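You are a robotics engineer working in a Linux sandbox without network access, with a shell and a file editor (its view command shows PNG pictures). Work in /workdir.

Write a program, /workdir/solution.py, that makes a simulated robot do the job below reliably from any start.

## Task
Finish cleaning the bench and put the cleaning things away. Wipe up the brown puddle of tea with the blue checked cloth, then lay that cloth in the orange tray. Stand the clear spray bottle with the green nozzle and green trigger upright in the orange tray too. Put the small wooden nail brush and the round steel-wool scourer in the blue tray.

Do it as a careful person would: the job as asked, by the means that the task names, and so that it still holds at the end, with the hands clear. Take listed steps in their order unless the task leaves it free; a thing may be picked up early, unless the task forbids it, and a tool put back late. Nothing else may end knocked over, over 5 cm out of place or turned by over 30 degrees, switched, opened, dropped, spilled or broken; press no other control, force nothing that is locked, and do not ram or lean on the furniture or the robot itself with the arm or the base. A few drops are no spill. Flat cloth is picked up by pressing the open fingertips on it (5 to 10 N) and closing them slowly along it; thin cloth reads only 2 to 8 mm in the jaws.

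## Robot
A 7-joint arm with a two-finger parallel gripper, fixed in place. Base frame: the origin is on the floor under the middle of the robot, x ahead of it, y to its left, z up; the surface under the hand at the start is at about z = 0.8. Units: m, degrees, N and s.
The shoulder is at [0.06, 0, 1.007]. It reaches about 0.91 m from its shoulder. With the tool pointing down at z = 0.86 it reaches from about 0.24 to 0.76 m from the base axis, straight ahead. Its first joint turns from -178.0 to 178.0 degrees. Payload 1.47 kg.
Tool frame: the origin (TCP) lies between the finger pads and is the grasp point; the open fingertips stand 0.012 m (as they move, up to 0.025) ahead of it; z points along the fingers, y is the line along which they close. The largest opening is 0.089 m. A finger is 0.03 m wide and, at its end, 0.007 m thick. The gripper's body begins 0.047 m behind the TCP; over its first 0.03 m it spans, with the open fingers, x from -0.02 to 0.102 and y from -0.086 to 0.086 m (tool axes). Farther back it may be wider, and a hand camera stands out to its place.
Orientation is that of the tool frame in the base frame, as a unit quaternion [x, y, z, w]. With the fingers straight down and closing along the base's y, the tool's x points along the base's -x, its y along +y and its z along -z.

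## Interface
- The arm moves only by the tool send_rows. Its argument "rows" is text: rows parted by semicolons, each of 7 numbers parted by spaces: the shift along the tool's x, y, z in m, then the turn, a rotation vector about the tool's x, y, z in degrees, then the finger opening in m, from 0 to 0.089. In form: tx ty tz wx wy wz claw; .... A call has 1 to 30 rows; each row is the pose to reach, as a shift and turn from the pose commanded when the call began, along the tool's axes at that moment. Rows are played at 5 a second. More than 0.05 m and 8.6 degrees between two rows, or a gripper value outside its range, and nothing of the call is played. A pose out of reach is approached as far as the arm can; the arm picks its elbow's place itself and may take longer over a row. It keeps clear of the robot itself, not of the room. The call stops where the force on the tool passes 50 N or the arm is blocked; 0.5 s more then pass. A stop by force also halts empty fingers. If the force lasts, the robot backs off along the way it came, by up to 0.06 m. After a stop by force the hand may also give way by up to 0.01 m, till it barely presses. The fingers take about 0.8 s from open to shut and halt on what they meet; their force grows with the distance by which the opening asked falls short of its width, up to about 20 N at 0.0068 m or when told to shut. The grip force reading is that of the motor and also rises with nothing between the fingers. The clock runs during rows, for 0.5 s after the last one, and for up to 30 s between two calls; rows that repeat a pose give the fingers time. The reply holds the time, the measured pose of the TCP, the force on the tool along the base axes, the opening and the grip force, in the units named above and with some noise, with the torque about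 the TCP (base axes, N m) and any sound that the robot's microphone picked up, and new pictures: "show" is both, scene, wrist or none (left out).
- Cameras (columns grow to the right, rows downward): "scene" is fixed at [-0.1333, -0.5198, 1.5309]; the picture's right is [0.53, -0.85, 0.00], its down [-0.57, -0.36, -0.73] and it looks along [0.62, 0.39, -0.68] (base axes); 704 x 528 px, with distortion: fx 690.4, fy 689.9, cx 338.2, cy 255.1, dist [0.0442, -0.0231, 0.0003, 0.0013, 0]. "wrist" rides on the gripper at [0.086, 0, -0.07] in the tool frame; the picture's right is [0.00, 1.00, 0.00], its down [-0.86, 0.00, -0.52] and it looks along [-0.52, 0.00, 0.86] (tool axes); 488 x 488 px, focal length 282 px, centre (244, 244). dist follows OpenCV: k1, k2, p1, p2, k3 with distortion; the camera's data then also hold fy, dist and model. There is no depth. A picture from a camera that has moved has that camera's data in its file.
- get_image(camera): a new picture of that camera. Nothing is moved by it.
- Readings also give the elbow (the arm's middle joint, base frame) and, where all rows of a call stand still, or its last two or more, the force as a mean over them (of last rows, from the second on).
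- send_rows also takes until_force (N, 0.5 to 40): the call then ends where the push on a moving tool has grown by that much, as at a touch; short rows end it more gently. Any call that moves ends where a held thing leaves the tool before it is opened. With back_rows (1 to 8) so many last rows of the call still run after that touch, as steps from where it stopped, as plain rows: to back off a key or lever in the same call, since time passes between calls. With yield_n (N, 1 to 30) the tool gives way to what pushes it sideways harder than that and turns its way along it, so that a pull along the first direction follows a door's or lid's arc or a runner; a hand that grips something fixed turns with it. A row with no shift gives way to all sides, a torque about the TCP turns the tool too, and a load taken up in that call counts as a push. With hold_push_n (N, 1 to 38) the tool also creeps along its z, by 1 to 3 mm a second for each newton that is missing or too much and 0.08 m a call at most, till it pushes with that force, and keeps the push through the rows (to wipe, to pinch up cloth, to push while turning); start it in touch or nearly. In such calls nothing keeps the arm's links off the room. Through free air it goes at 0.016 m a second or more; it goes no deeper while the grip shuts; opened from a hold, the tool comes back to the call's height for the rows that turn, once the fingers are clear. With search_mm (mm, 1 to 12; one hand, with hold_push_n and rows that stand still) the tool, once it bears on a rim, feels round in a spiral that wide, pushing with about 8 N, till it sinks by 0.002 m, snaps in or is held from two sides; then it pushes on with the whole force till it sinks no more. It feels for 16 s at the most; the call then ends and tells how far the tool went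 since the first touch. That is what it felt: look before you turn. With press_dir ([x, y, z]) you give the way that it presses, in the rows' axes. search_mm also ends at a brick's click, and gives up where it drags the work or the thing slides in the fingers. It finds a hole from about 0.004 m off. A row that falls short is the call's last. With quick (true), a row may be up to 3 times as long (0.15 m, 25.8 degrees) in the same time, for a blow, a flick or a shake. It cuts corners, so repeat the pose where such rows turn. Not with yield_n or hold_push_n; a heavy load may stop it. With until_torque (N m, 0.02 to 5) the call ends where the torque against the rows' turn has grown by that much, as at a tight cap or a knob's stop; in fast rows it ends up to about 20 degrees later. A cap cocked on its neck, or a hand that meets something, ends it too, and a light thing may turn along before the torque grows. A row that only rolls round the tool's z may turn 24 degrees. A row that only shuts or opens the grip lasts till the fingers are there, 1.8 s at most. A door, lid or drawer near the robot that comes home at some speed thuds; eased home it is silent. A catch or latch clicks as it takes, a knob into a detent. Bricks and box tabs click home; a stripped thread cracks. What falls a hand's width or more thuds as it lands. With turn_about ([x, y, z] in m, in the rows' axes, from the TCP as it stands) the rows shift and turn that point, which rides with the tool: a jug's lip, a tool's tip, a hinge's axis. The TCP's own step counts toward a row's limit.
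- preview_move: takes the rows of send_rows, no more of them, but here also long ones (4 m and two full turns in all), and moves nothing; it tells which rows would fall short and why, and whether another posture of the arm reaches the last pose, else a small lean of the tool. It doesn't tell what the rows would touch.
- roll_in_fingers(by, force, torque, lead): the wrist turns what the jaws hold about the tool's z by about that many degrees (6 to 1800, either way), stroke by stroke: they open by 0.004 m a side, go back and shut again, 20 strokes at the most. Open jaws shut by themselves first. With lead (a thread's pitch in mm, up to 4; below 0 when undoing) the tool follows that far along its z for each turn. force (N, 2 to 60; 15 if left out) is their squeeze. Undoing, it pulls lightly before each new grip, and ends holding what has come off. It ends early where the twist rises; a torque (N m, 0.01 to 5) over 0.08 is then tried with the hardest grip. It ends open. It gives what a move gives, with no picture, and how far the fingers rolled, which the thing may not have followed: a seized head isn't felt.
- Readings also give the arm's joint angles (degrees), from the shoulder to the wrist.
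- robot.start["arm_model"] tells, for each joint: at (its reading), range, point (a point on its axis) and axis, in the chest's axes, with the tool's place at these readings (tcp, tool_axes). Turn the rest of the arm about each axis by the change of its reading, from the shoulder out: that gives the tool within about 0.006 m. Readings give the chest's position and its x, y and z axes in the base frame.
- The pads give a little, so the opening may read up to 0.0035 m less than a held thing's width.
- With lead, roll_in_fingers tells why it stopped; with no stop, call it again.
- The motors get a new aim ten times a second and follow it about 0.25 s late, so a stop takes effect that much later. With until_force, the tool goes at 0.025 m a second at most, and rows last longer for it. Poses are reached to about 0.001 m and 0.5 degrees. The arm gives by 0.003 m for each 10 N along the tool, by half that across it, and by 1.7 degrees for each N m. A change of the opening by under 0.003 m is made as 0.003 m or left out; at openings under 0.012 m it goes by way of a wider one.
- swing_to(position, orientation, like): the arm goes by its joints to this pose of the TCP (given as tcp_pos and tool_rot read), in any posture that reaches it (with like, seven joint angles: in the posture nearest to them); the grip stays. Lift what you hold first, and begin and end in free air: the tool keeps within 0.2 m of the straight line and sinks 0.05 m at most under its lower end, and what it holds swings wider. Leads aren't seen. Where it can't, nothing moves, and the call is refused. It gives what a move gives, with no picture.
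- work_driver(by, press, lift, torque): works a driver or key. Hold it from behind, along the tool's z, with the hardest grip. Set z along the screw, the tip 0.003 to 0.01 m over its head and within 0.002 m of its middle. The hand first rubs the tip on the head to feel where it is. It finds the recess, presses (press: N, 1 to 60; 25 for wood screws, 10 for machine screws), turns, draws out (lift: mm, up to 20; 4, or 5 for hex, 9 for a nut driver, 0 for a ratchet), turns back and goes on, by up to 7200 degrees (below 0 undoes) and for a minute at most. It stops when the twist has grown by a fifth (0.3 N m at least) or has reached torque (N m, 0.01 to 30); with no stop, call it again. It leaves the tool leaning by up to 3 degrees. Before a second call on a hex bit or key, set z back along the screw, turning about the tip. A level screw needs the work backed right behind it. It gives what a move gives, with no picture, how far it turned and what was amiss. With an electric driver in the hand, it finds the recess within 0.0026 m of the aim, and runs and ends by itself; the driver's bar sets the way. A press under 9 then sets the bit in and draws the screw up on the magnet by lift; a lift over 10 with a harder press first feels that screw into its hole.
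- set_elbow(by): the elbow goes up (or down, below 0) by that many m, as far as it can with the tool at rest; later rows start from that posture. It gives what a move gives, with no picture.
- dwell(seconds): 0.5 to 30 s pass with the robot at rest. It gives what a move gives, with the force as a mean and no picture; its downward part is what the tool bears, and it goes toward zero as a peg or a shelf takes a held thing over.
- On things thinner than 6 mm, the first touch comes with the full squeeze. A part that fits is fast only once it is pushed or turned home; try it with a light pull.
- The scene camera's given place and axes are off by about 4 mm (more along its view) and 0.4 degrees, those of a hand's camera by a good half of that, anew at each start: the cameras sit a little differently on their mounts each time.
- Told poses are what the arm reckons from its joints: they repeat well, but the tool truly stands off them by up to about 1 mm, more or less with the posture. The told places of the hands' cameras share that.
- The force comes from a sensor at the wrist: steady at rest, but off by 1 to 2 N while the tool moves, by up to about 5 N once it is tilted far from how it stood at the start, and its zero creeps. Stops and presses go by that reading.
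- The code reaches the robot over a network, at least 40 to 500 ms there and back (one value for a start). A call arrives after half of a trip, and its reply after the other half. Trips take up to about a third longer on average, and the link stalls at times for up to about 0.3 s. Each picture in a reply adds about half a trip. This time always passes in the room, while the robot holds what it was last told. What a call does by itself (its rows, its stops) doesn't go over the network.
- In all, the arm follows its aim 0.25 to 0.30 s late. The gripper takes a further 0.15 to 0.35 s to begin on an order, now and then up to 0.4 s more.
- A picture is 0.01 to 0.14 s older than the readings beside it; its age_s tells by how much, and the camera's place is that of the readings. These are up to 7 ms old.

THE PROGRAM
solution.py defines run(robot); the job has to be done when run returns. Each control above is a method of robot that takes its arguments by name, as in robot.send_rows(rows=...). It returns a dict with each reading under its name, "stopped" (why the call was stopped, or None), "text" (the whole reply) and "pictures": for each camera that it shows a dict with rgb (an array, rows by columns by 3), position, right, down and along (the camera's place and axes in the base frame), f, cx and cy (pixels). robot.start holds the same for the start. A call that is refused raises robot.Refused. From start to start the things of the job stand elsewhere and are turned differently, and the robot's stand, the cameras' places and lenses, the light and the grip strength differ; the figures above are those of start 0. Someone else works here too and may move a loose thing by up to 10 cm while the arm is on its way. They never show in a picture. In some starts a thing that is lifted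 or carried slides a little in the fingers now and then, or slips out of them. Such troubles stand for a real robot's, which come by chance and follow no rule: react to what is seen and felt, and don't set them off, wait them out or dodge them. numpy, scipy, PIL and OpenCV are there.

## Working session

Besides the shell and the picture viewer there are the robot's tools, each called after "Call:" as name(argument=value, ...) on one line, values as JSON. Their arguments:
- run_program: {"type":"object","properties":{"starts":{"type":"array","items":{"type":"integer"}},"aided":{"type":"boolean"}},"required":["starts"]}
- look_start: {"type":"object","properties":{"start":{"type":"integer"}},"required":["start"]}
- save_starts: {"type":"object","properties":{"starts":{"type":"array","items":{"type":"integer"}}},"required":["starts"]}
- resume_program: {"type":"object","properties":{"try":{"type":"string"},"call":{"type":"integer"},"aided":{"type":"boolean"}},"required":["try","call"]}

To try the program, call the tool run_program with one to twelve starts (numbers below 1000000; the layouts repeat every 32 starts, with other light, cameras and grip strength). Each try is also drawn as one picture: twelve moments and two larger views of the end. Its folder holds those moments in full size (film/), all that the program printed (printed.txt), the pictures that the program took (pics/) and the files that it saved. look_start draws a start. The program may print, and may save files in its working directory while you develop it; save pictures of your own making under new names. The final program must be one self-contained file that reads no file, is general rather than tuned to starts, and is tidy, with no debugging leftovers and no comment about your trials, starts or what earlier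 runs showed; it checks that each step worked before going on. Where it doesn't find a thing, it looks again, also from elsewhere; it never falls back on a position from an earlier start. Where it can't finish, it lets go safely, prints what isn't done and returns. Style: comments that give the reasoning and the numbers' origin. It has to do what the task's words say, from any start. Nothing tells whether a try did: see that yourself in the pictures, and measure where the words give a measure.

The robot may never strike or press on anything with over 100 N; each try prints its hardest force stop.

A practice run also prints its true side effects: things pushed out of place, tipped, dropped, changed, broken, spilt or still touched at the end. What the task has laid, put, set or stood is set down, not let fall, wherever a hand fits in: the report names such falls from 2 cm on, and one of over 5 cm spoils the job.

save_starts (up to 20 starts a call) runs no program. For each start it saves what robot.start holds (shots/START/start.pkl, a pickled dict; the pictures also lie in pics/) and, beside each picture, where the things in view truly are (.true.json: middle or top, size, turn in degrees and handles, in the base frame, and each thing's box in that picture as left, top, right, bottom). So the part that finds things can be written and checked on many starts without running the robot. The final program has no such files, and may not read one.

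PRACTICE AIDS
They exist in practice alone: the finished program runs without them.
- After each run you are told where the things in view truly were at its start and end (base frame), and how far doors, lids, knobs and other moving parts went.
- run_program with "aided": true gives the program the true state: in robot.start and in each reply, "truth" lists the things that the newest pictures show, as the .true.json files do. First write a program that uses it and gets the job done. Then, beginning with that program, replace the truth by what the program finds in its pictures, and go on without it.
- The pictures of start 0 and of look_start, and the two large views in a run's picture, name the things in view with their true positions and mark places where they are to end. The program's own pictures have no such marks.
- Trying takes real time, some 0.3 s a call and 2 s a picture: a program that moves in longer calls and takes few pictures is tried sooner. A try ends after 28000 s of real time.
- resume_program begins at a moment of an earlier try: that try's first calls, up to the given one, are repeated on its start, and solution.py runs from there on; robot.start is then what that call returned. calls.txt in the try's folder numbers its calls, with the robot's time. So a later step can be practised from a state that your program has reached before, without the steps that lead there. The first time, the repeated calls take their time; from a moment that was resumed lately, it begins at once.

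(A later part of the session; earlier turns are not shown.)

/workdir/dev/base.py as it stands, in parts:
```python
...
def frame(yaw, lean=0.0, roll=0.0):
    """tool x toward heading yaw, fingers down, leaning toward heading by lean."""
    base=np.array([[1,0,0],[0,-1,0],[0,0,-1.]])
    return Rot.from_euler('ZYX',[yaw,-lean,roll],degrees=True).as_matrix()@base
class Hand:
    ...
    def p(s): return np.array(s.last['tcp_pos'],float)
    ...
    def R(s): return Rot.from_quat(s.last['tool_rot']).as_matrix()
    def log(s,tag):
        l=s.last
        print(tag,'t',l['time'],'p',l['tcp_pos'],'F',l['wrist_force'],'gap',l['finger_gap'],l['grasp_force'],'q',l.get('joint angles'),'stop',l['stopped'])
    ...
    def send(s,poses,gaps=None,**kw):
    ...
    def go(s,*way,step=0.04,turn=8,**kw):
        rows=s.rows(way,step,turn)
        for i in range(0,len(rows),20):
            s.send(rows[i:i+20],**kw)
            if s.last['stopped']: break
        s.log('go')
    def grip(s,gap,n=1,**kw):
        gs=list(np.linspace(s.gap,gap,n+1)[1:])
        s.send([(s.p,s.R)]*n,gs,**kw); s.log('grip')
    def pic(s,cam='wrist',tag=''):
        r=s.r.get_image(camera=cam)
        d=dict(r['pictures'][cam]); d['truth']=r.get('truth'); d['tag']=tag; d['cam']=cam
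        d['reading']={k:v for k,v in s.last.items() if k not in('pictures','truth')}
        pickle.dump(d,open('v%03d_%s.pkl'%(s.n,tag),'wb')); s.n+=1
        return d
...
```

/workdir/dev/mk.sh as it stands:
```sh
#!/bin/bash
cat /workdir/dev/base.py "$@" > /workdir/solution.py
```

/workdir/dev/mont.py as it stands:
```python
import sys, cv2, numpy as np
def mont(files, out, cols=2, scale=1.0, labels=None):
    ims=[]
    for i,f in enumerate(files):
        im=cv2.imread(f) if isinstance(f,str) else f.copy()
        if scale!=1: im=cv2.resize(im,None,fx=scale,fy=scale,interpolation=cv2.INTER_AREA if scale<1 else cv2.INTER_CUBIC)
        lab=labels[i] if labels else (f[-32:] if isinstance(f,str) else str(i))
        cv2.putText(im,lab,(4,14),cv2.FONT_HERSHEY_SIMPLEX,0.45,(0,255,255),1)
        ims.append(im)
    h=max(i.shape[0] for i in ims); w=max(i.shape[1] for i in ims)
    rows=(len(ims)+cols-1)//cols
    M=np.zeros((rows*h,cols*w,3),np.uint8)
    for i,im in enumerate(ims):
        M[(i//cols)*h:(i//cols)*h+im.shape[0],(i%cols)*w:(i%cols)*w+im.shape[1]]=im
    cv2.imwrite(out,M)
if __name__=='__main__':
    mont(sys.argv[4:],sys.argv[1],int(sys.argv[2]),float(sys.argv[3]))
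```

View /workdir/view/m1.png

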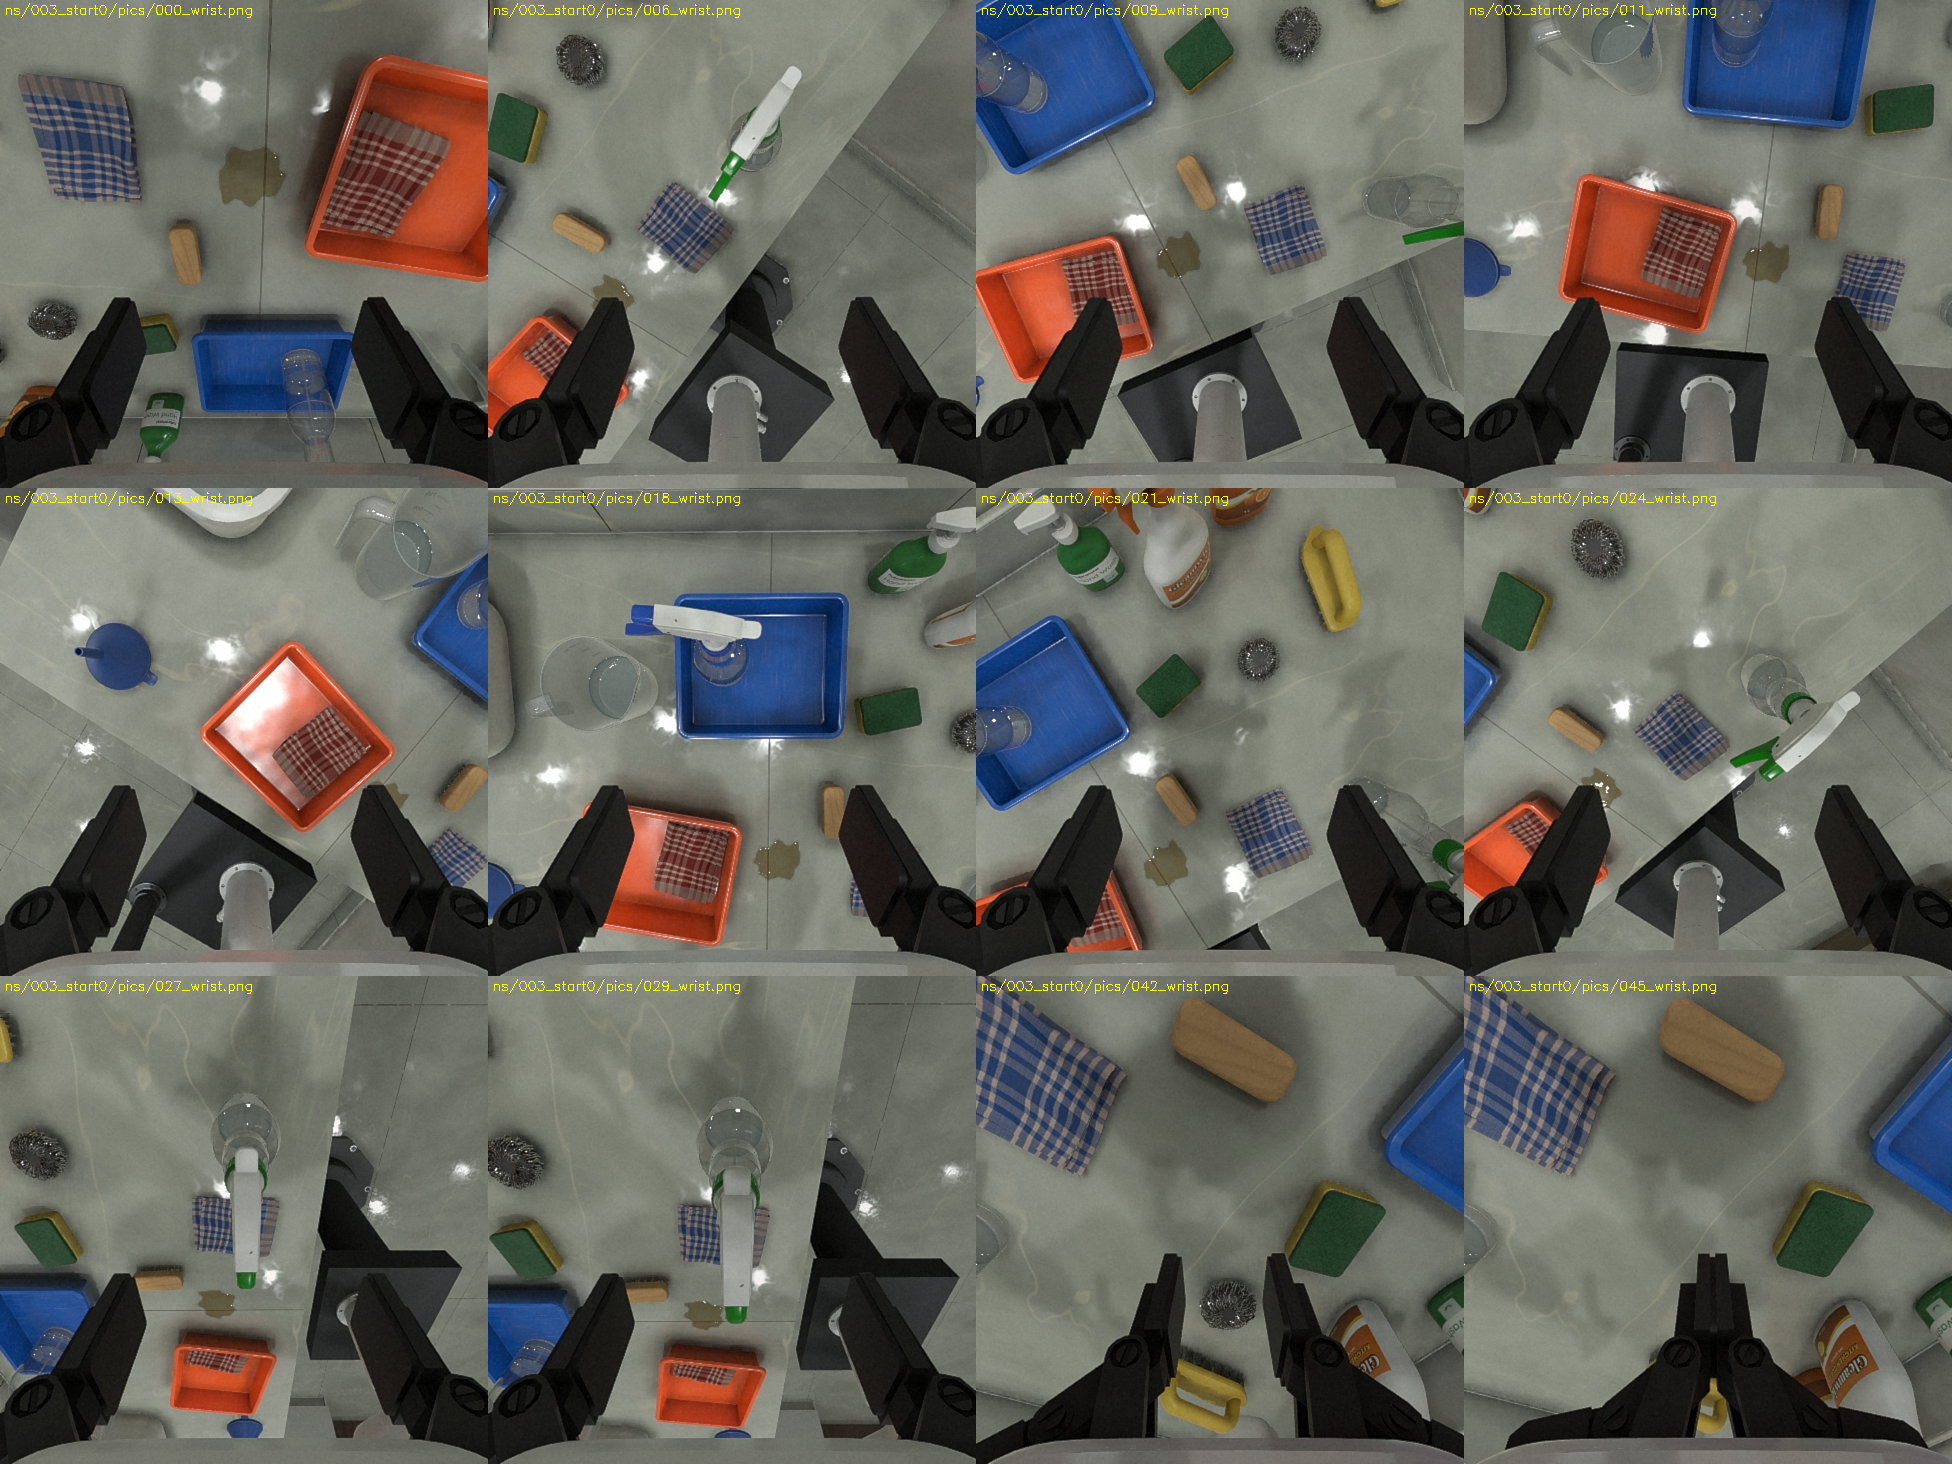

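View /workdir/view/m2.png

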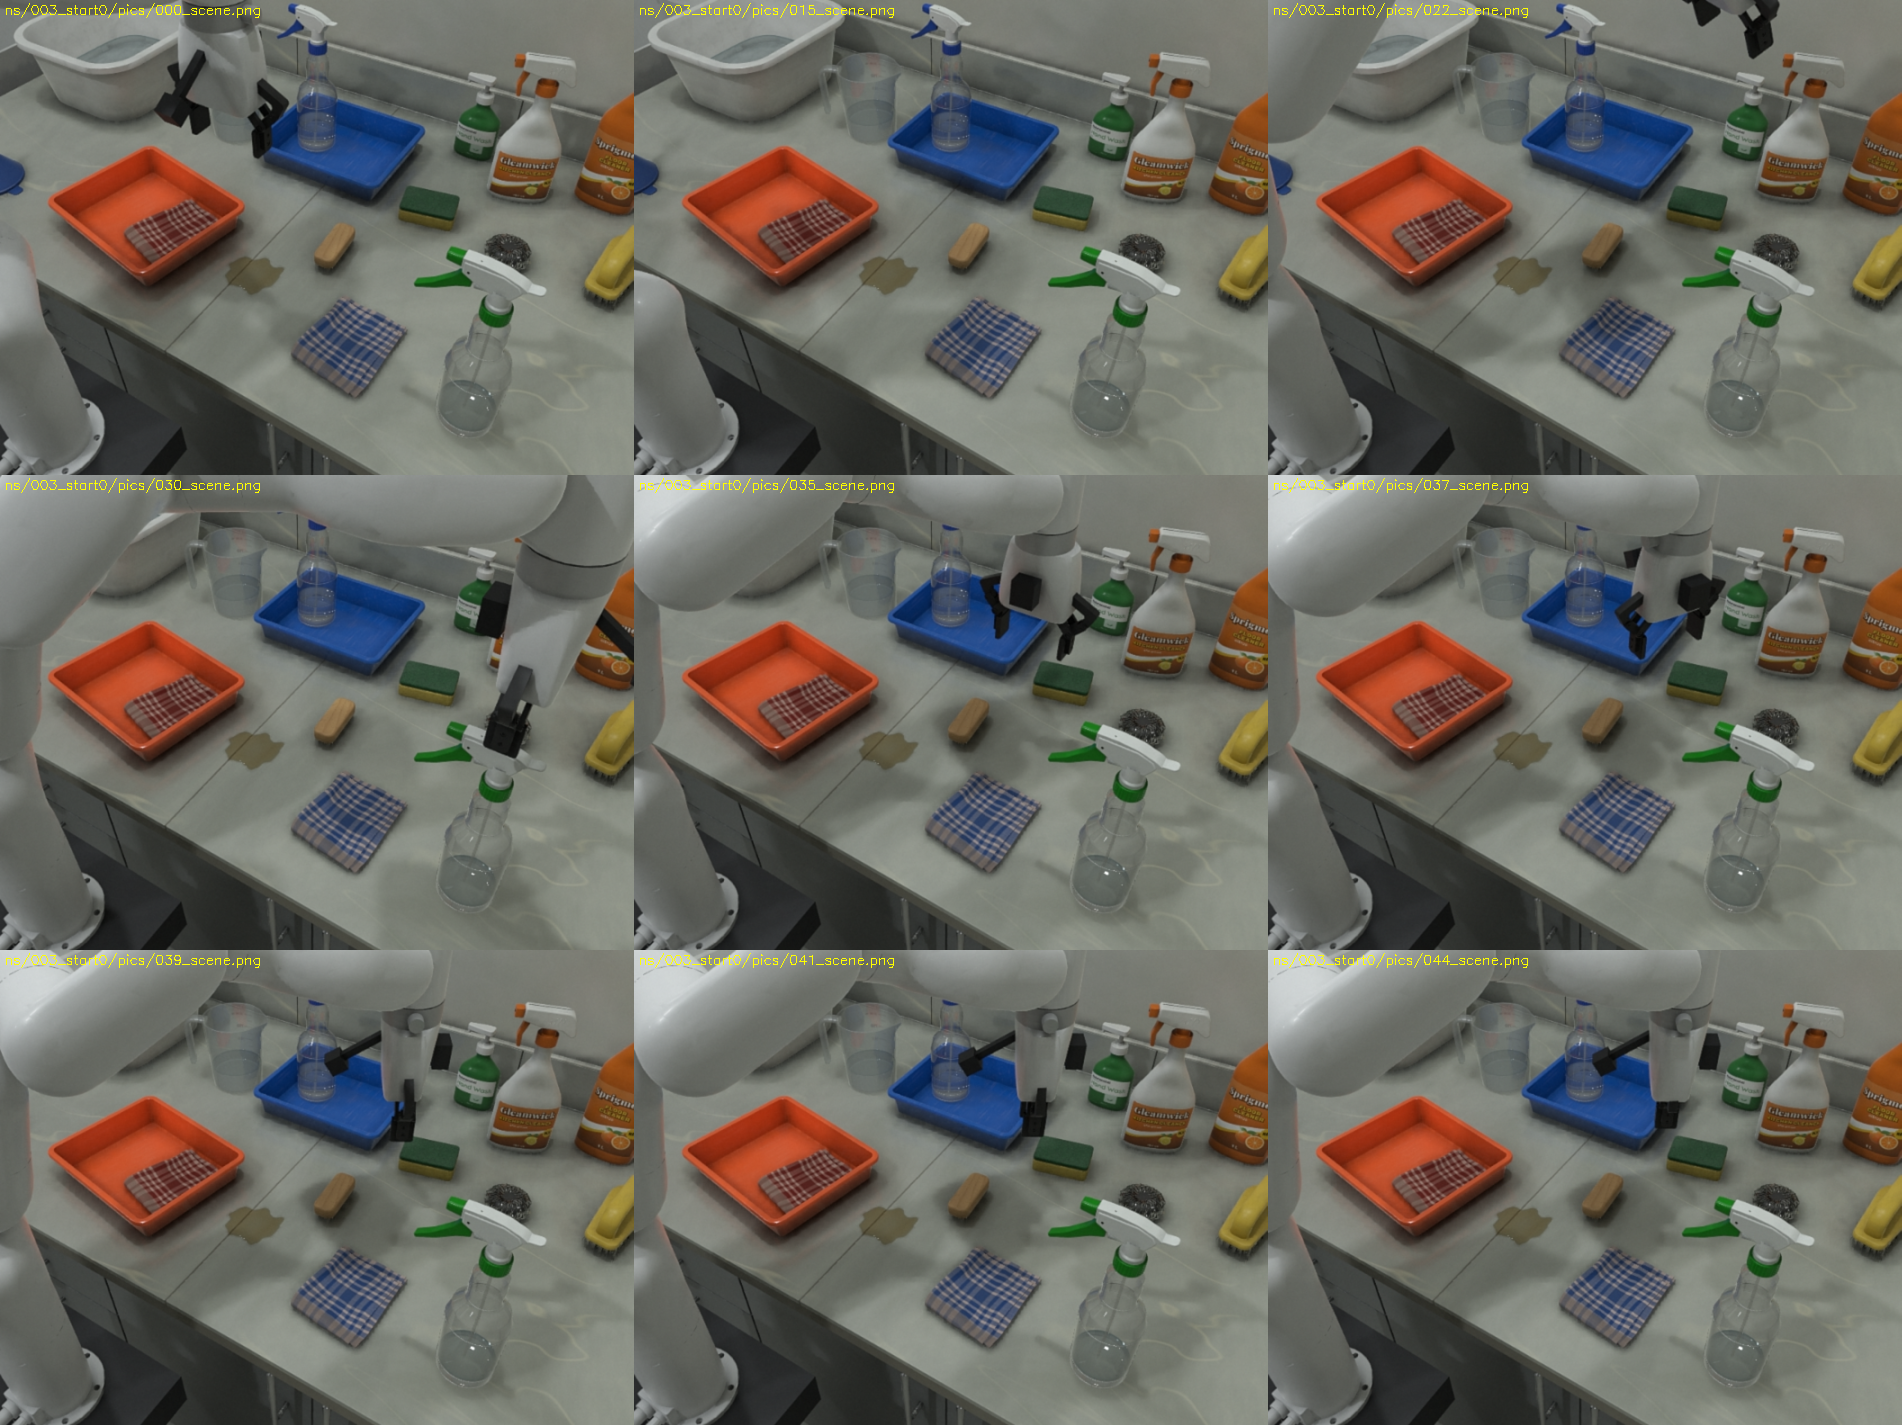

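```bash
cd /workdir; cat > dev/e2.py <<'E'
def show(h,name):
    for cam in ('scene','wrist'):
        d=h.pic(cam,tag=name)
    for t in d['truth'] or []:
        if t['name']=='checked cloth': print('   ',{k:t[k] for k in ('centre','corners','top_z','lies_open')})
def run(robot):
    h=Hand(robot); h.log('start')
    h.go((np.array([*h.p[:2],1.2]),h.R))
    az=math.degrees(math.atan2(h.p[1],h.p[0]-0.06))
    y0=math.degrees(math.atan2(h.R[1,0],h.R[0,0])); j7=h.last['joint angles'][6]
    sg=np.sign(j7)
    h.go((h.p,frame(y0+sg*80)),(h.p,frame(az)))
    c=np.array([0.367,-0.279,0]); R=frame(-93)
    h.go((c+Z*1.2,R),(c+Z*0.95,R)); h.pic()
    h.gap=0.055
    h.go((c+Z*0.85,R))
    h.go((c+Z*0.80,R),until_force=5,step=0.005)
    print(h.last['text'])
    h.send([(h.p,R)]*5,hold_push_n=7); h.log('press')
    show(h,'press')
    h.send([(h.p,R)]*22,list(np.linspace(0.055,0,18))+[0]*4,hold_push_n=7); h.log('close')
    print(h.last['text'])
    show(h,'closed')
    h.go((h.p+Z*0.05,R),step=0.01); show(h,'lift')
    pd=np.array([0.40,-0.06,0])
    h.go((pd+Z*h.p[2],R),step=0.02); show(h,'over')
    h.go((pd+Z*0.81,R),until_force=4,step=0.005); show(h,'down')
    z=h.p[2]
    way=[(pd+Z*z+0.025*np.array([math.cos(a),math.sin(a),0]),R) for a in np.linspace(0,4*np.pi,25)]
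    h.send(way,hold_push_n=6); h.log('wipe'); show(h,'wipe')
    h.go((h.p+Z*0.08,R),step=0.01)
    h.go((h.p+np.array([0,-0.15,0]),R),step=0.02); show(h,'after')
E
dev/mk.sh dev/e2.py
```

```text
(no output)
```

Call:
run_program(starts=[0], aided=true)

```text
start 0: the program ran to its end; ended at 49 s after 29 calls; force stops 0; side effects: cloth is still touched; picture: runs/004_start0/film.png
truly, at the start (base frame, m): checked cloth middle [0.367, -0.279, 0.803], its own corners [[0.434, -0.341, 0.805], [0.437, -0.337, 0.806], [0.419, -0.339, 0.809], [0.418, -0.334, 0.808]], 26% lying open; tray top [0.411, 0.139, 0.804], turned -100.0 degrees; green-topped spray bottle middle [0.35, -0.46, 0.907], turned -90.0 degrees; nail brush middle [0.515, -0.171, 0.817], turned -177.0 degrees; tray top [0.76, -0.04, 0.804], turned -90.0 degrees; steel scourer middle [0.653, -0.413, 0.817], turned 26.0 degrees; green nozzle middle [0.35, -0.406, 1.064], turned to 0.0 degrees (shut 0.0, open 90.0); green trigger middle [0.35, -0.405, 1.028], turned to -0.0 degrees (shut 0.0, open 30.0); checked cloth middle [0.411, 0.084, 0.807], its own corners [[0.466, 0.011, 0.809], [0.47, 0.015, 0.81], [0.452, 0.015, 0.813], [0.451, 0.021, 0.813]], 27% lying open; plastic tray middle [0.411, 0.139, 0.826], turned -100.0 degrees; spray head middle [0.35, -0.458, 0.941], turned -90.0 degrees; spray head middle [0.771, 0.022, 0.945], turned -97.0 degrees; blue nozzle middle [0.778, 0.073, 1.068], turned to 0.0 degrees (shut 0.0, open 90.0); blue trigger middle [0.778, 0.074, 1.032], turned to -0.0 degrees (shut 0.0, open 30.0); sponge middle [0.69, -0.26, 0.816]; blue-topped spray bottle middle [0.771, 0.019, 0.911], turned -97.0 degrees
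truly, at the end (base frame, m): checked cloth middle [0.423, -0.21, 0.872], its own corners [[0.429, -0.27, 0.833], [0.43, -0.267, 0.833], [0.435, -0.27, 0.858], [0.437, -0.263, 0.856]], 8% lying open; tray top [0.411, 0.139, 0.804], turned -100.0 degrees; green-topped spray bottle middle [0.351, -0.465, 0.907], turned -93.0 degrees; nail brush middle [0.515, -0.171, 0.817], turned -177.0 degrees; steel scourer middle [0.653, -0.413, 0.817], turned 26.0 degrees; green trigger middle [0.354, -0.41, 1.028], turned to -0.0 degrees (shut 0.0, open 30.0); green nozzle middle [0.354, -0.411, 1.064], turned to 0.0 degrees (shut 0.0, open 90.0); sponge middle [0.69, -0.26, 0.816]; spray head middle [0.351, -0.462, 0.941], turned -93.0 degrees; checked cloth middle [0.411, 0.084, 0.807], its own corners [[0.466, 0.011, 0.809], [0.47, 0.015, 0.81], [0.452, 0.015, 0.813], [0.451, 0.021, 0.813]], 27% lying open; plastic tray middle [0.411, 0.139, 0.826], turned -100.0 degrees; plastic tray middle [0.76, -0.04, 0.826], turned -90.0 degrees; blue-topped spray bottle middle [0.771, 0.019, 0.911], turned -97.0 degrees; kitchen cleaner trigger middle [0.817, -0.336, 1.025], turned to -0.0 degrees (shut 0.0, open 20.0); kitchen cleaner middle [0.83, -0.37, 0.935], turned -70.0 degrees; spray head middle [0.771, 0.022, 0.945], turned -97.0 degrees
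truly, parts that move: green nozzle turns from 0 (shut) to 90 (open) degrees: 0 at the start, 0 to 0 on the way, 0 at the end; green trigger turns from 0 (shut) to 30 (open) degrees: -0 at the start, -0 to -0 on the way, -0 at the end; blue nozzle turns from 0 (shut) to 90 (open) degrees: 0 at the start, 0 to 0 on the way, 0 at the end; blue trigger turns from 0 (shut) to 30 (open) degrees: -0 at the start, -0 to -0 on the way, -0 at the end; right double base unit door turns from 0 (shut) to 108 (open) degrees: 0 at the start, 0 to 0 on the way, 0 at the end; left double base unit door turns from 0 (shut) to 108 (open) degrees: 0 at the start, 0 to 0 on the way, 0 at the end; kitchen cleaner trigger turns from 0 (shut) to 20 (open) degrees: -0 at the start, -0 to -0 on the way, -0 at the end
, 0.822], [0.348, -0.337, 0.814], [0.389, -0.34, 0.803]], 'top_z': 0.875, 'lies_open': 0.09}
    {'centre': [0.411, 0.084, 0.807], 'corners': [[0.496, 0.119, 0.805], [0.362, 0.152, 0.814], [0.329, 0.046, 0.808], [0.466, 0.011, 0.809]], 'top_z': 0.817, 'lies_open': 0.27}
go t 31.6 p [0.3994, -0.0586, 0.8752] F [-0.4, 0.3, -0.4] gap 0.0056 20.5 q [-11.3, -16.5, 1.4, 150.2, 0.9, 46.2, 82.1] stop None
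    {'centre': [0.4, -0.06, 0.837], 'corners': [[0.44, -0.016, 0.818], [0.379, -0.001, 0.821], [0.381, -0.116, 0.813], [0.413, -0.12, 0.821]], 'top_z': 0.875, 'lies_open': 0.09}
    {'centre': [0.411, 0.084, 0.807], 'corners': [[0.496, 0.119, 0.805], [0.362, 0.152, 0.814], [0.329, 0.046, 0.808], [0.466, 0.011, 0.809]], 'top_z': 0.817, 'lies_open': 0.27}
go t 35.5 p [0.4004, -0.0605, 0.8363] F [-0.3, 0.2, 1.7] gap 0.0056 20.2 q [-11.6, -10.9, 1.6, 152.8, 0.4, 37.8, 82.5] stop stopped in row 11: the force on the tool changed by as much as was asked; the commanded pose now lies on the row's line, as far along as the tool got
    {'centre': [0.398, -0.061, 0.812], 'corners': [[0.434, -0.013, 0.801], [0.369, -0.003, 0.812], [0.369, -0.117, 0.812], [0.428, -0.112, 0.801]], 'top_z': 0.838, 'lies_open': 0.12}
    {'centre': [0.411, 0.084, 0.807], 'corners': [[0.496, 0.119, 0.805], [0.362, 0.152, 0.814], [0.329, 0.046, 0.808], [0.466, 0.011, 0.809]], 'top_z': 0.817, 'lies_open': 0.27}
wipe t 42.1 p [0.4256, -0.0608, 0.8326] F [-0.7, -1.5, 5.6] gap 0.0056 20.1 q [-11.0, -5.3, 1.6, 147.7, 0.1, 37.8, 83.8] stop None
    {'centre': [0.423, -0.061, 0.81], 'corners': [[0.458, -0.017, 0.801], [0.398, -0.002, 0.806], [0.375, -0.114, 0.803], [0.447, -0.122, 0.801]], 'top_z': 0.835, 'lies_open': 0.14}
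    {'centre': [0.411, 0.084, 0.807], 'corners': [[0.496, 0.119, 0.805], [0.362, 0.152, 0.814], [0.329, 0.046, 0.808], [0.466, 0.011, 0.809]], 'top_z': 0.817, 'lies_open': 0.27}
go t 45.4 p [0.424, -0.0595, 0.9104] F [-0.3, 0.6, -0.6] gap 0.0056 20.3 q [-10.8, -15.0, 1.5, 142.3, 0.4, 53.0, 83.2] stop None
go t 47.9 p [0.4237, -0.2101, 0.9096] F [-0.4, 0.6, -0.6] gap 0.0056 20.0 q [-19.4, -5.6, -10.5, 133.1, -1.1, 52.1, 64.1] stop None
    {'centre': [0.423, -0.21, 0.872], 'corners': [[0.453, -0.16, 0.856], [0.404, -0.15, 0.857], [0.407, -0.269, 0.859], [0.434, -0.27, 0.858]], 'top_z': 0.91, 'lies_open': 0.08}
    {'centre': [0.411, 0.084, 0.807], 'corners': [[0.496, 0.119, 0.805], [0.362, 0.152, 0.814], [0.329, 0.046, 0.808], [0.466, 0.011, 0.809]], 'top_z': 0.817, 'lies_open': 0.27}
```

```bash
cd /workdir; grep -v "0.411, 0.084" runs/004_start0/printed.txt | head -42 | cut -c1-260; python3 dev/mont.py view/m1.png 4 1.0 $(ls runs/004_start0/pics/*wrist.png | tail -n +2);  python3 dev/mont.py view/m2.png 3 0.9 $(ls runs/004_start0/pics/*scene.png | tail -n +2)
```

```text
start t 0.0 p [0.382, -0.0866, 1.0874] F [0.0, 0.0, 0.0] gap 0.0888 0.0 q [-35.9, -29.4, 15.5, 123.4, 7.5, 85.0, 157.1] stop None
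go t 1.4 p [0.3814, -0.0868, 1.2006] F [-0.3, 0.1, -0.6] gap 0.0888 0.1 q [-36.8, -23.3, 14.9, 99.7, 6.0, 102.6, 158.3] stop None
go t 7.5 p [0.3812, -0.0869, 1.2012] F [-0.1, 0.0, -0.3] gap 0.0888 0.0 q [-6.0, -22.2, -6.3, 99.6, -2.4, 102.5, 2.6] stop None
go t 11.8 p [0.3648, -0.2786, 0.9496] F [-0.1, 0.1, -0.6] gap 0.0888 0.0 q [-24.8, -9.8, -16.8, 130.0, -3.4, 59.8, 53.5] stop None
go t 13.7 p [0.3672, -0.2789, 0.8504] F [0.0, 0.2, -0.3] gap 0.0548 0.1 q [-24.6, 0.0, -17.6, 138.1, -0.1, 42.0, 50.6] stop None
go t 16.0 p [0.3679, -0.2798, 0.8263] F [-0.1, 0.0, 1.6] gap 0.0552 0.4 q [-24.6, 3.4, -17.6, 139.1, 1.6, 37.6, 49.3] stop stopped in row 7: the force on the tool changed by as much as was asked; the commanded pose now lies on the row's line, as far along as t
time: 16.0
tcp_pos: [0.3679, -0.2798, 0.8263]
tool_rot: [-0.69, 0.724, -0.001, 0.0]
wrist_force: [-0.1, 0.0, 1.6]
torque: [-0.02, -0.04, 0.0]
finger_gap: 0.0552
grasp_force: 0.4
joint angles: [-24.6, 3.4, -17.6, 139.1, 1.6, 37.6, 49.3]
elbow: [0.1151, -0.042, 1.2971]
joints allow a turn about the tool's z of: [120.0, -220.0]
chest position: [0.0001, 0.0, 1.0069]
chest axes: [[1.0, 0.0, 0.0], [0.0, 1.0, 0.0], [0.0, 0.0, 1.0]]
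stopped in row 7: the force on the tool changed by as much as was asked; the commanded pose now lies on the row's line, as far along as the tool got
press t 17.8 p [0.368, -0.2796, 0.8256] F [-1.0, 0.1, 6.2] gap 0.0556 0.6 q [-24.6, 3.4, -17.6, 139.2, 1.6, 37.3, 49.8] stop None
    {'centre': [0.368, -0.279, 0.803], 'corners': [[0.446, -0.23, 0.801], [0.307, -0.221, 0.81], [0.294, -0.331, 0.804], [0.434, -0.342, 0.805]], 'top_z': 0.813, 'lies_open': 0.26}
close t 24.4 p [0.3686, -0.2803, 0.8291] F [0.4, 0.0, 7.1] gap 0.0076 14.8 q [-24.7, 3.2, -17.7, 138.7, 2.1, 38.3, 49.2] stop None
time: 24.4
tcp_pos: [0.3686, -0.2803, 0.8291]
tool_rot: [-0.688, 0.726, 0.0, 0.002]
wrist_force: [0.4, 0.0, 7.1]
mean force: [-0.13, 0.17, 7.53]
torque: [-0.07, -0.05, 0.0]
finger_gap: 0.0076
grasp_force: 14.8
joint angles: [-24.7, 3.2, -17.7, 138.7, 2.1, 38.3, 49.2]
elbow: [0.1129, -0.042, 1.2971]
joints allow a turn about the tool's z of: [120.0, -220.0]
chest position: [0.0, 0.0001, 1.0069]
chest axes: [[1.0, 0.0, 0.0001], [0.0, 1.0, -0.0001], [-0.0001, 0.0001, 1.0]]
    {'centre': [0.369, -0.28, 0.807], 'corners': [[0.429, -0.232, 0.801], [0.326, -0.224, 0.81], [0.316, -0.333, 0.806], [0.417, -0.34, 0.804]], 'top_z': 0.829, 'lies_open': 0.19}
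go t 27.4 p [0.367, -0.28, 0.8755] F [-0.7, 0.0, -0.6] gap 0.006 10.8 q [-24.5, -2.8, -17.7, 136.1, -1.3, 46.8, 51.8] stop None
    {'centre': [0.368, -0.28, 0.837], 'corners': [[0.408, -0.235, 0.819], [0.347, -0.221, 0.822], [0.348, -0.337, 0.814], [0.389, -0.34, 0.803]], 'top_z': 0.875, 'lies_open': 0.09}
go t 31.6 p [0.3994, -0.0586, 0.8752] F [-0.4, 0.3, -0.4] gap 0.0056 20.5 q [-11.3, -16.5, 1.4, 150.2, 0.9, 46.2, 82.1] stop None
    {'centre': [0.4, -0.06, 0.837], 'corners': [[0.44, -0.016, 0.818], [0.379, -0.001, 0.821], [0.381, -0.116, 0.813], [0.413, -0.12, 0.821]], 'top_z': 0.875, 'lies_open': 0.09}
go t 35.5 p [0.4004, -0.0605, 0.8363] F [-0.3, 0.2, 1.7] gap 0.0056 20.2 q [-11.6, -10.9, 1.6, 152.8, 0.4, 37.8, 82.5] stop stopped in row 11: the force on the tool changed by as much as was asked; the commanded pose now lies on the row's line, as far along as
    {'centre': [0.398, -0.061, 0.812], 'corners': [[0.434, -0.013, 0.801], [0.369, -0.003, 0.812], [0.369, -0.117, 0.812], [0.428, -0.112, 0.801]], 'top_z': 0.838, 'lies_open': 0.12}
```

View /workdir/view/m1.png

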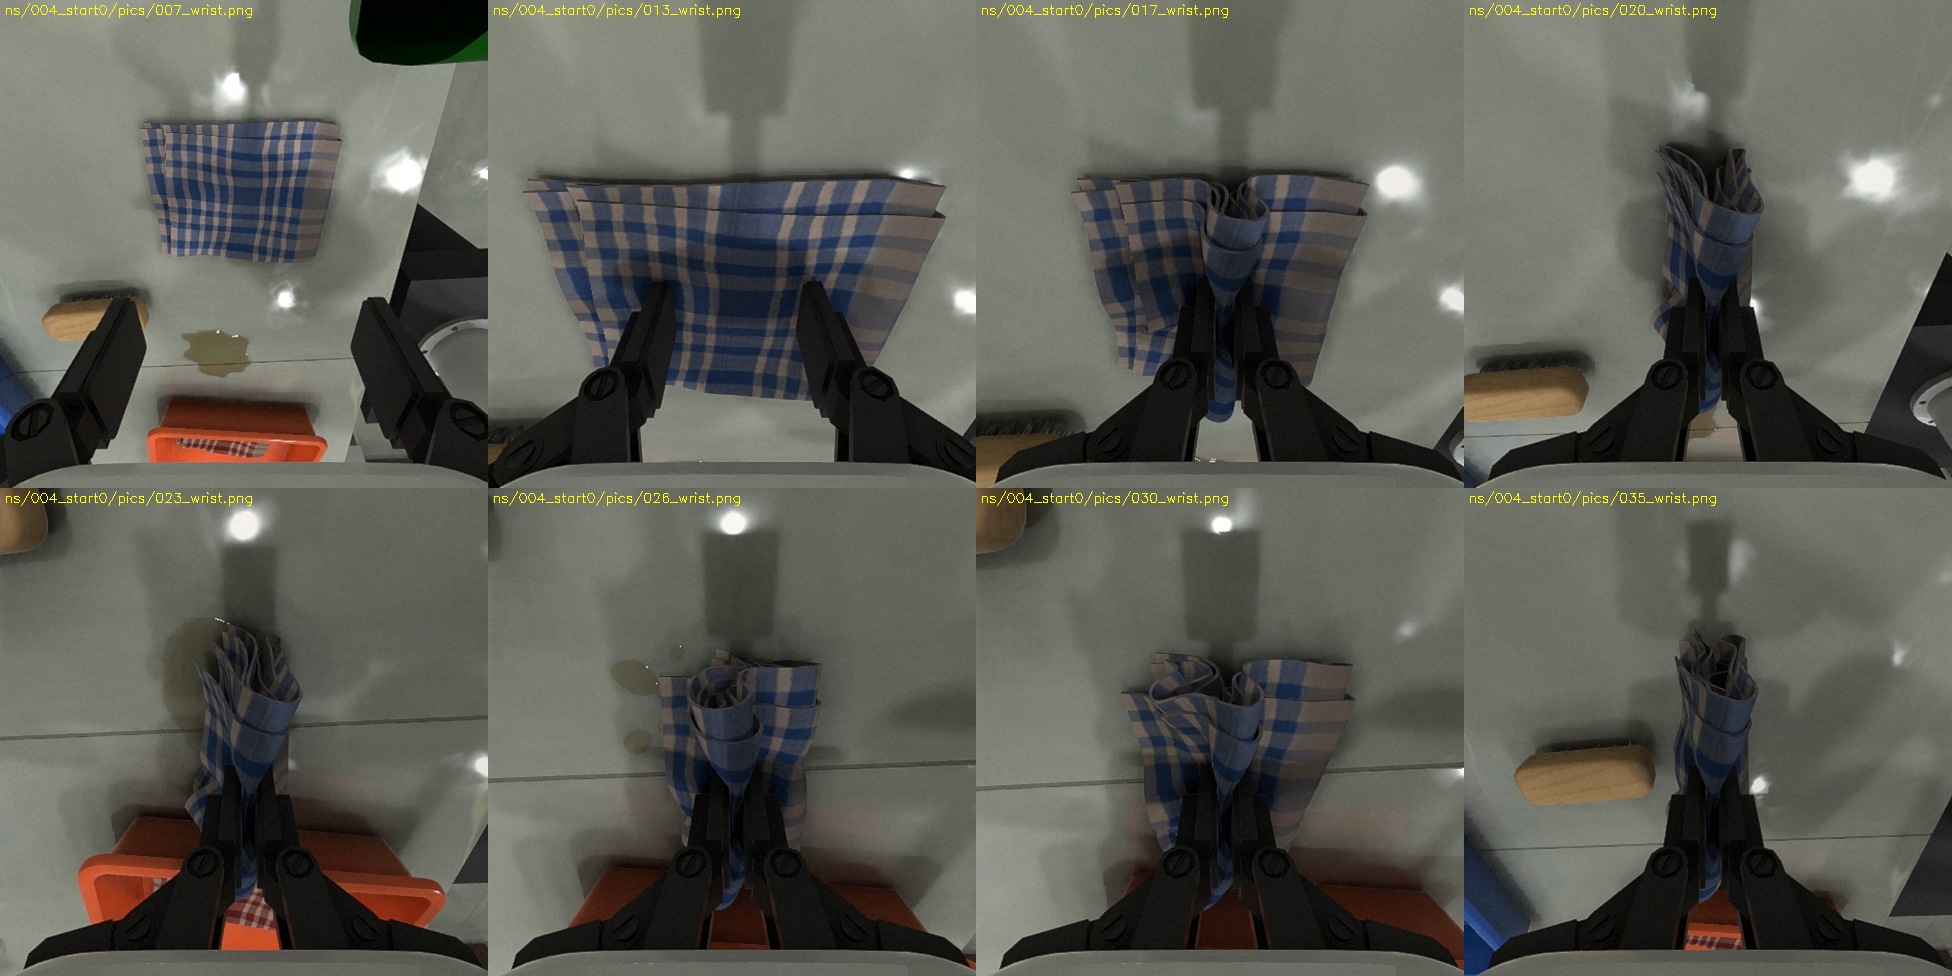

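View /workdir/view/m2.png

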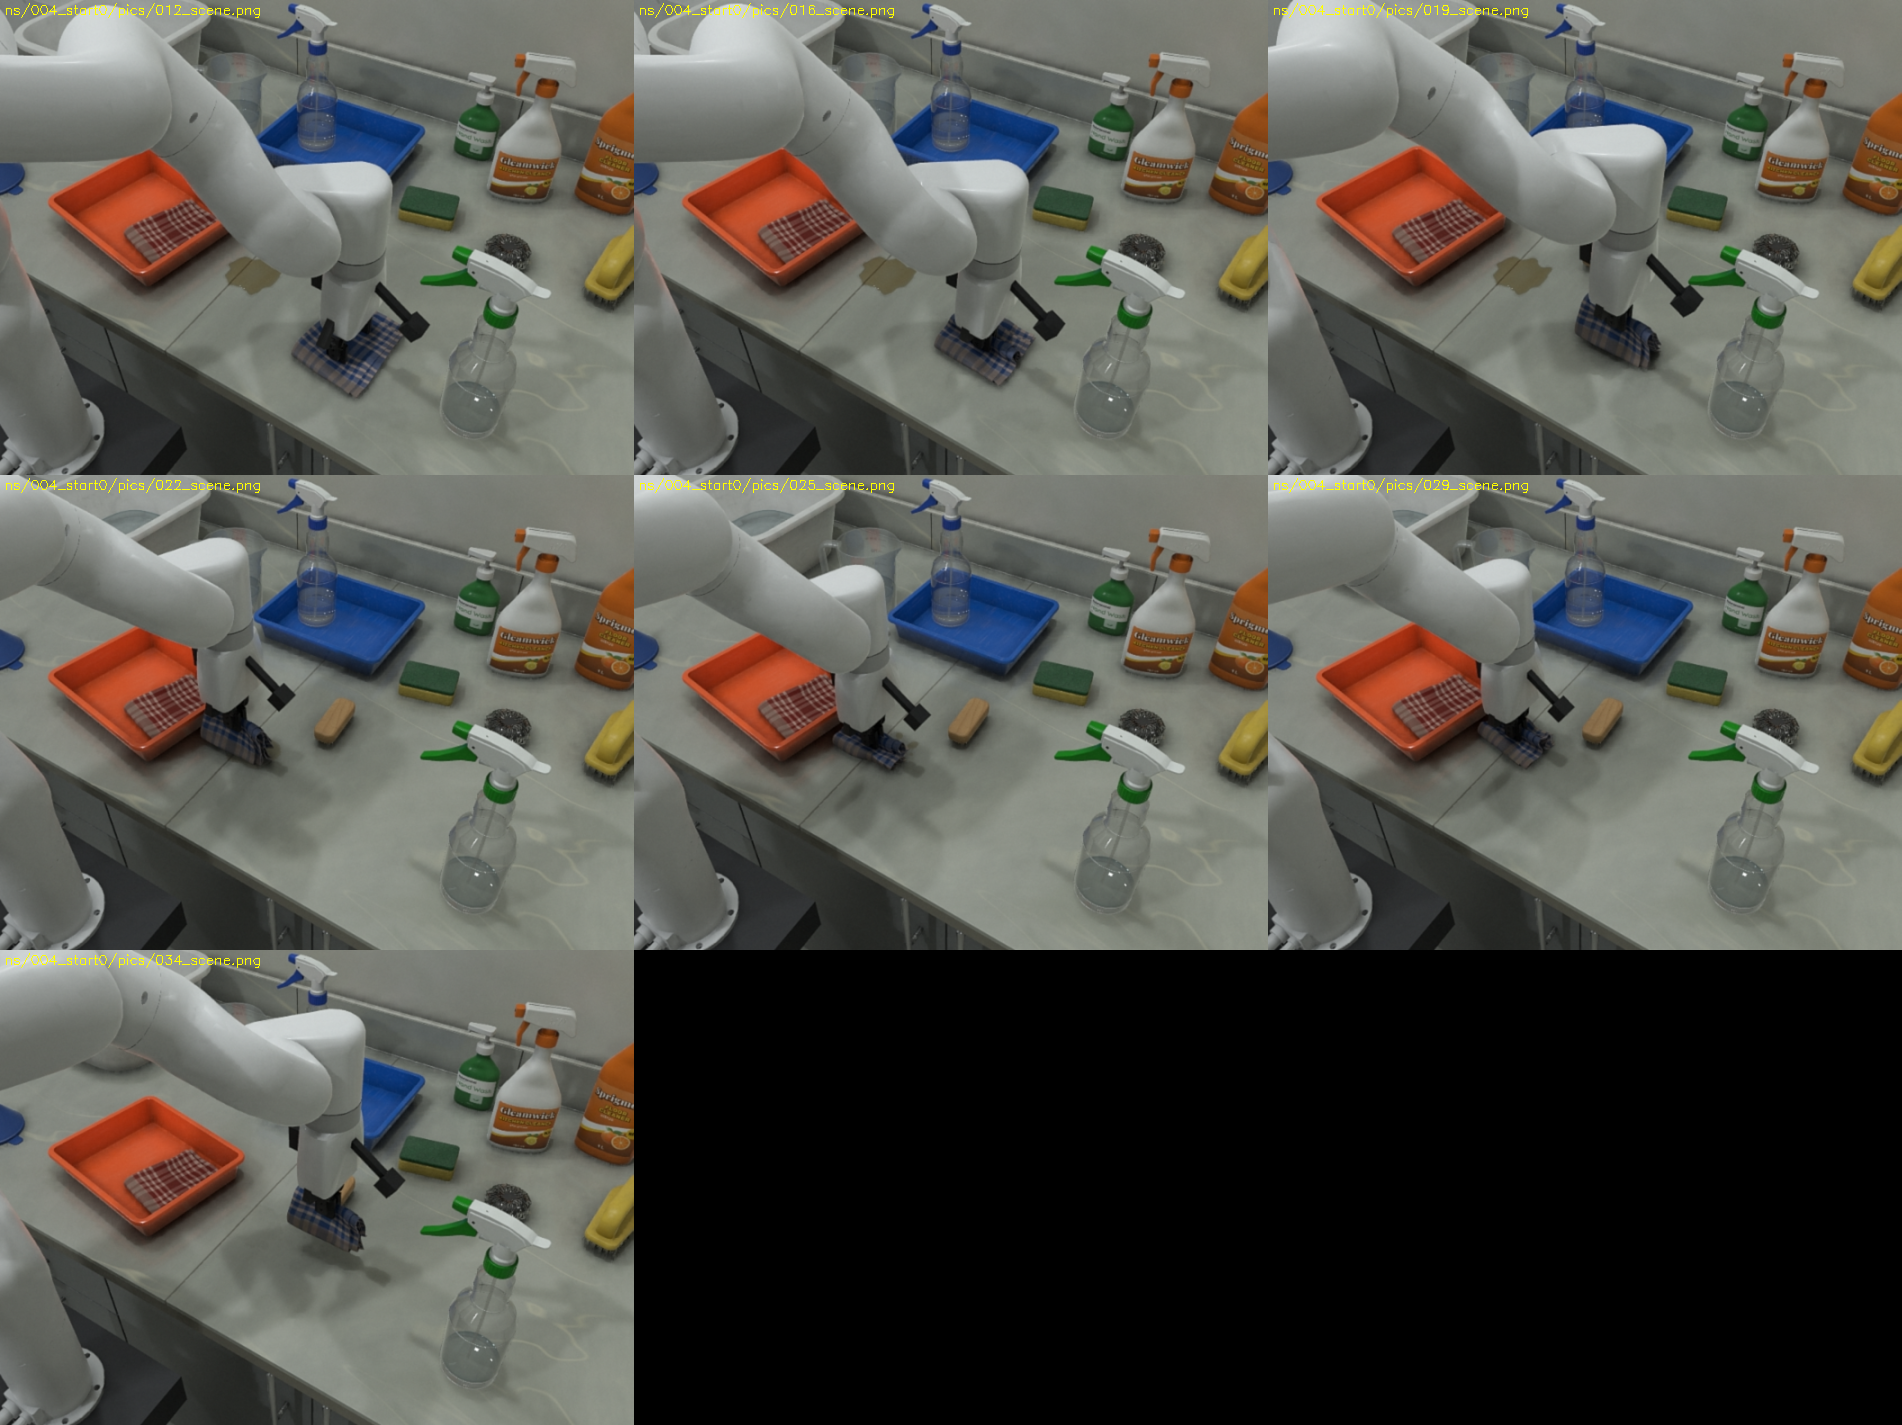

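```bash
cd /workdir; cat > dev/e3.py <<'E'
def show(h,name,what=()):
    tr=[]
    for cam in ('scene','wrist'):
        d=h.pic(cam,tag=name); tr=d['truth'] or tr
    for t in tr:
        if t['name'] in what: print('   ',{k:t[k] for k in ('name','centre','corners','top_z','lies_open','yaw','tilt') if k in t})
def V(*a): return np.array(a,float)
def run(robot):
    h=Hand(robot); h.log('start'); h.gap=0
    T=V(0.411,0.139,0); u=V(-0.174,-0.985,0); v=V(0.985,-0.174,0)
    R=frame(-100)
    c=T-0.05*u-0.058*v
    h.go((V(*h.p[:2],0.96),h.R),(c+Z*0.96,R),step=0.025)
    h.go((c+Z*0.87,R),step=0.015); show(h,'lay',['checked cloth'])
    h.go((c+Z*0.83,R),until_force=2,step=0.005); show(h,'lay',['checked cloth'])
    h.grip(0.025,4)
    h.go((c+Z*0.92,R),step=0.01); show(h,'laid',['checked cloth'])
    h.gap=0.089
    h.go((c+Z*1.2,R))
    b=V(0.351,-0.465,0); R=frame(-93)
    h.go((b+Z*1.2,R),(b+Z*1.1,R)); h.gap=0.06
    h.go((b+Z*1.045,R),until_force=3,step=0.01); show(h,'bot',['green-topped spray bottle'])
    h.grip(0.0,8); h.send([(h.p,h.R)]*4); print(h.last['text'])
    h.go((b+Z*1.13,R),step=0.01); h.send([(h.p,h.R)]*4); print(h.last['text']); show(h,'bot',['green-topped spray bottle'])
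    c=T-0.062*u+0.04*v; R2=frame(-20)
    h.go((V(0.42,-0.15,1.13),frame(-55)),(c+Z*1.13,R2),step=0.02,turn=4); show(h,'bot',['green-topped spray bottle'])
    h.go((c+Z*1.065,R2),step=0.01)
    h.go((c+Z*1.04,R2),until_force=2,step=0.003); h.send([(h.p,h.R)]*4); h.log('still'); show(h,'bot',['green-topped spray bottle'])
    h.grip(0.06,6)
    h.go((c+Z*1.1,R2),step=0.015); h.gap=0.089
    h.go((c+Z*1.2,R2)); show(h,'bot',['green-topped spray bottle'])
    for name,c,yaw,gap,d in (('nail brush',V(0.515,-0.171,0),3,0.065,V(0.715,-0.035,0)),('steel scourer',V(0.653,-0.413,0),-20,0.089,V(0.76,-0.10,0))):
        R=frame(yaw,18)
        h.go((V(0.5,-0.17,1.2),R),(c+Z*0.92,R)); show(h,'pre'); h.gap=gap
        h.go((c+Z*0.86,R))
        h.go((c+Z*0.83,R),until_force=3,step=0.01)
        h.grip(0.0,8); h.send([(h.p,h.R)]*4); h.log('still'); show(h,'held',[name])
        h.go((c+Z*0.92,R),step=0.01); h.send([(h.p,h.R)]*4); h.log('still');show(h,'held',[name])
        R=frame(-5 if gap<0.07 else -25,18)
        h.go((d+Z*0.92,R),step=0.02)
        h.go((d+Z*0.825,R),until_force=2,step=0.005); show(h,'put',[name])
        h.grip(h.last['finger_gap']+0.014 if gap<0.07 else 0.085,3)
        h.go((d+Z*0.92,R),step=0.01); show(h,'put',[name])
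        h.go((V(0.55,-0.15,0.95),R)); h.gap=0.089
E
dev/mk.sh dev/e3.py
```

```text
(no output)
```

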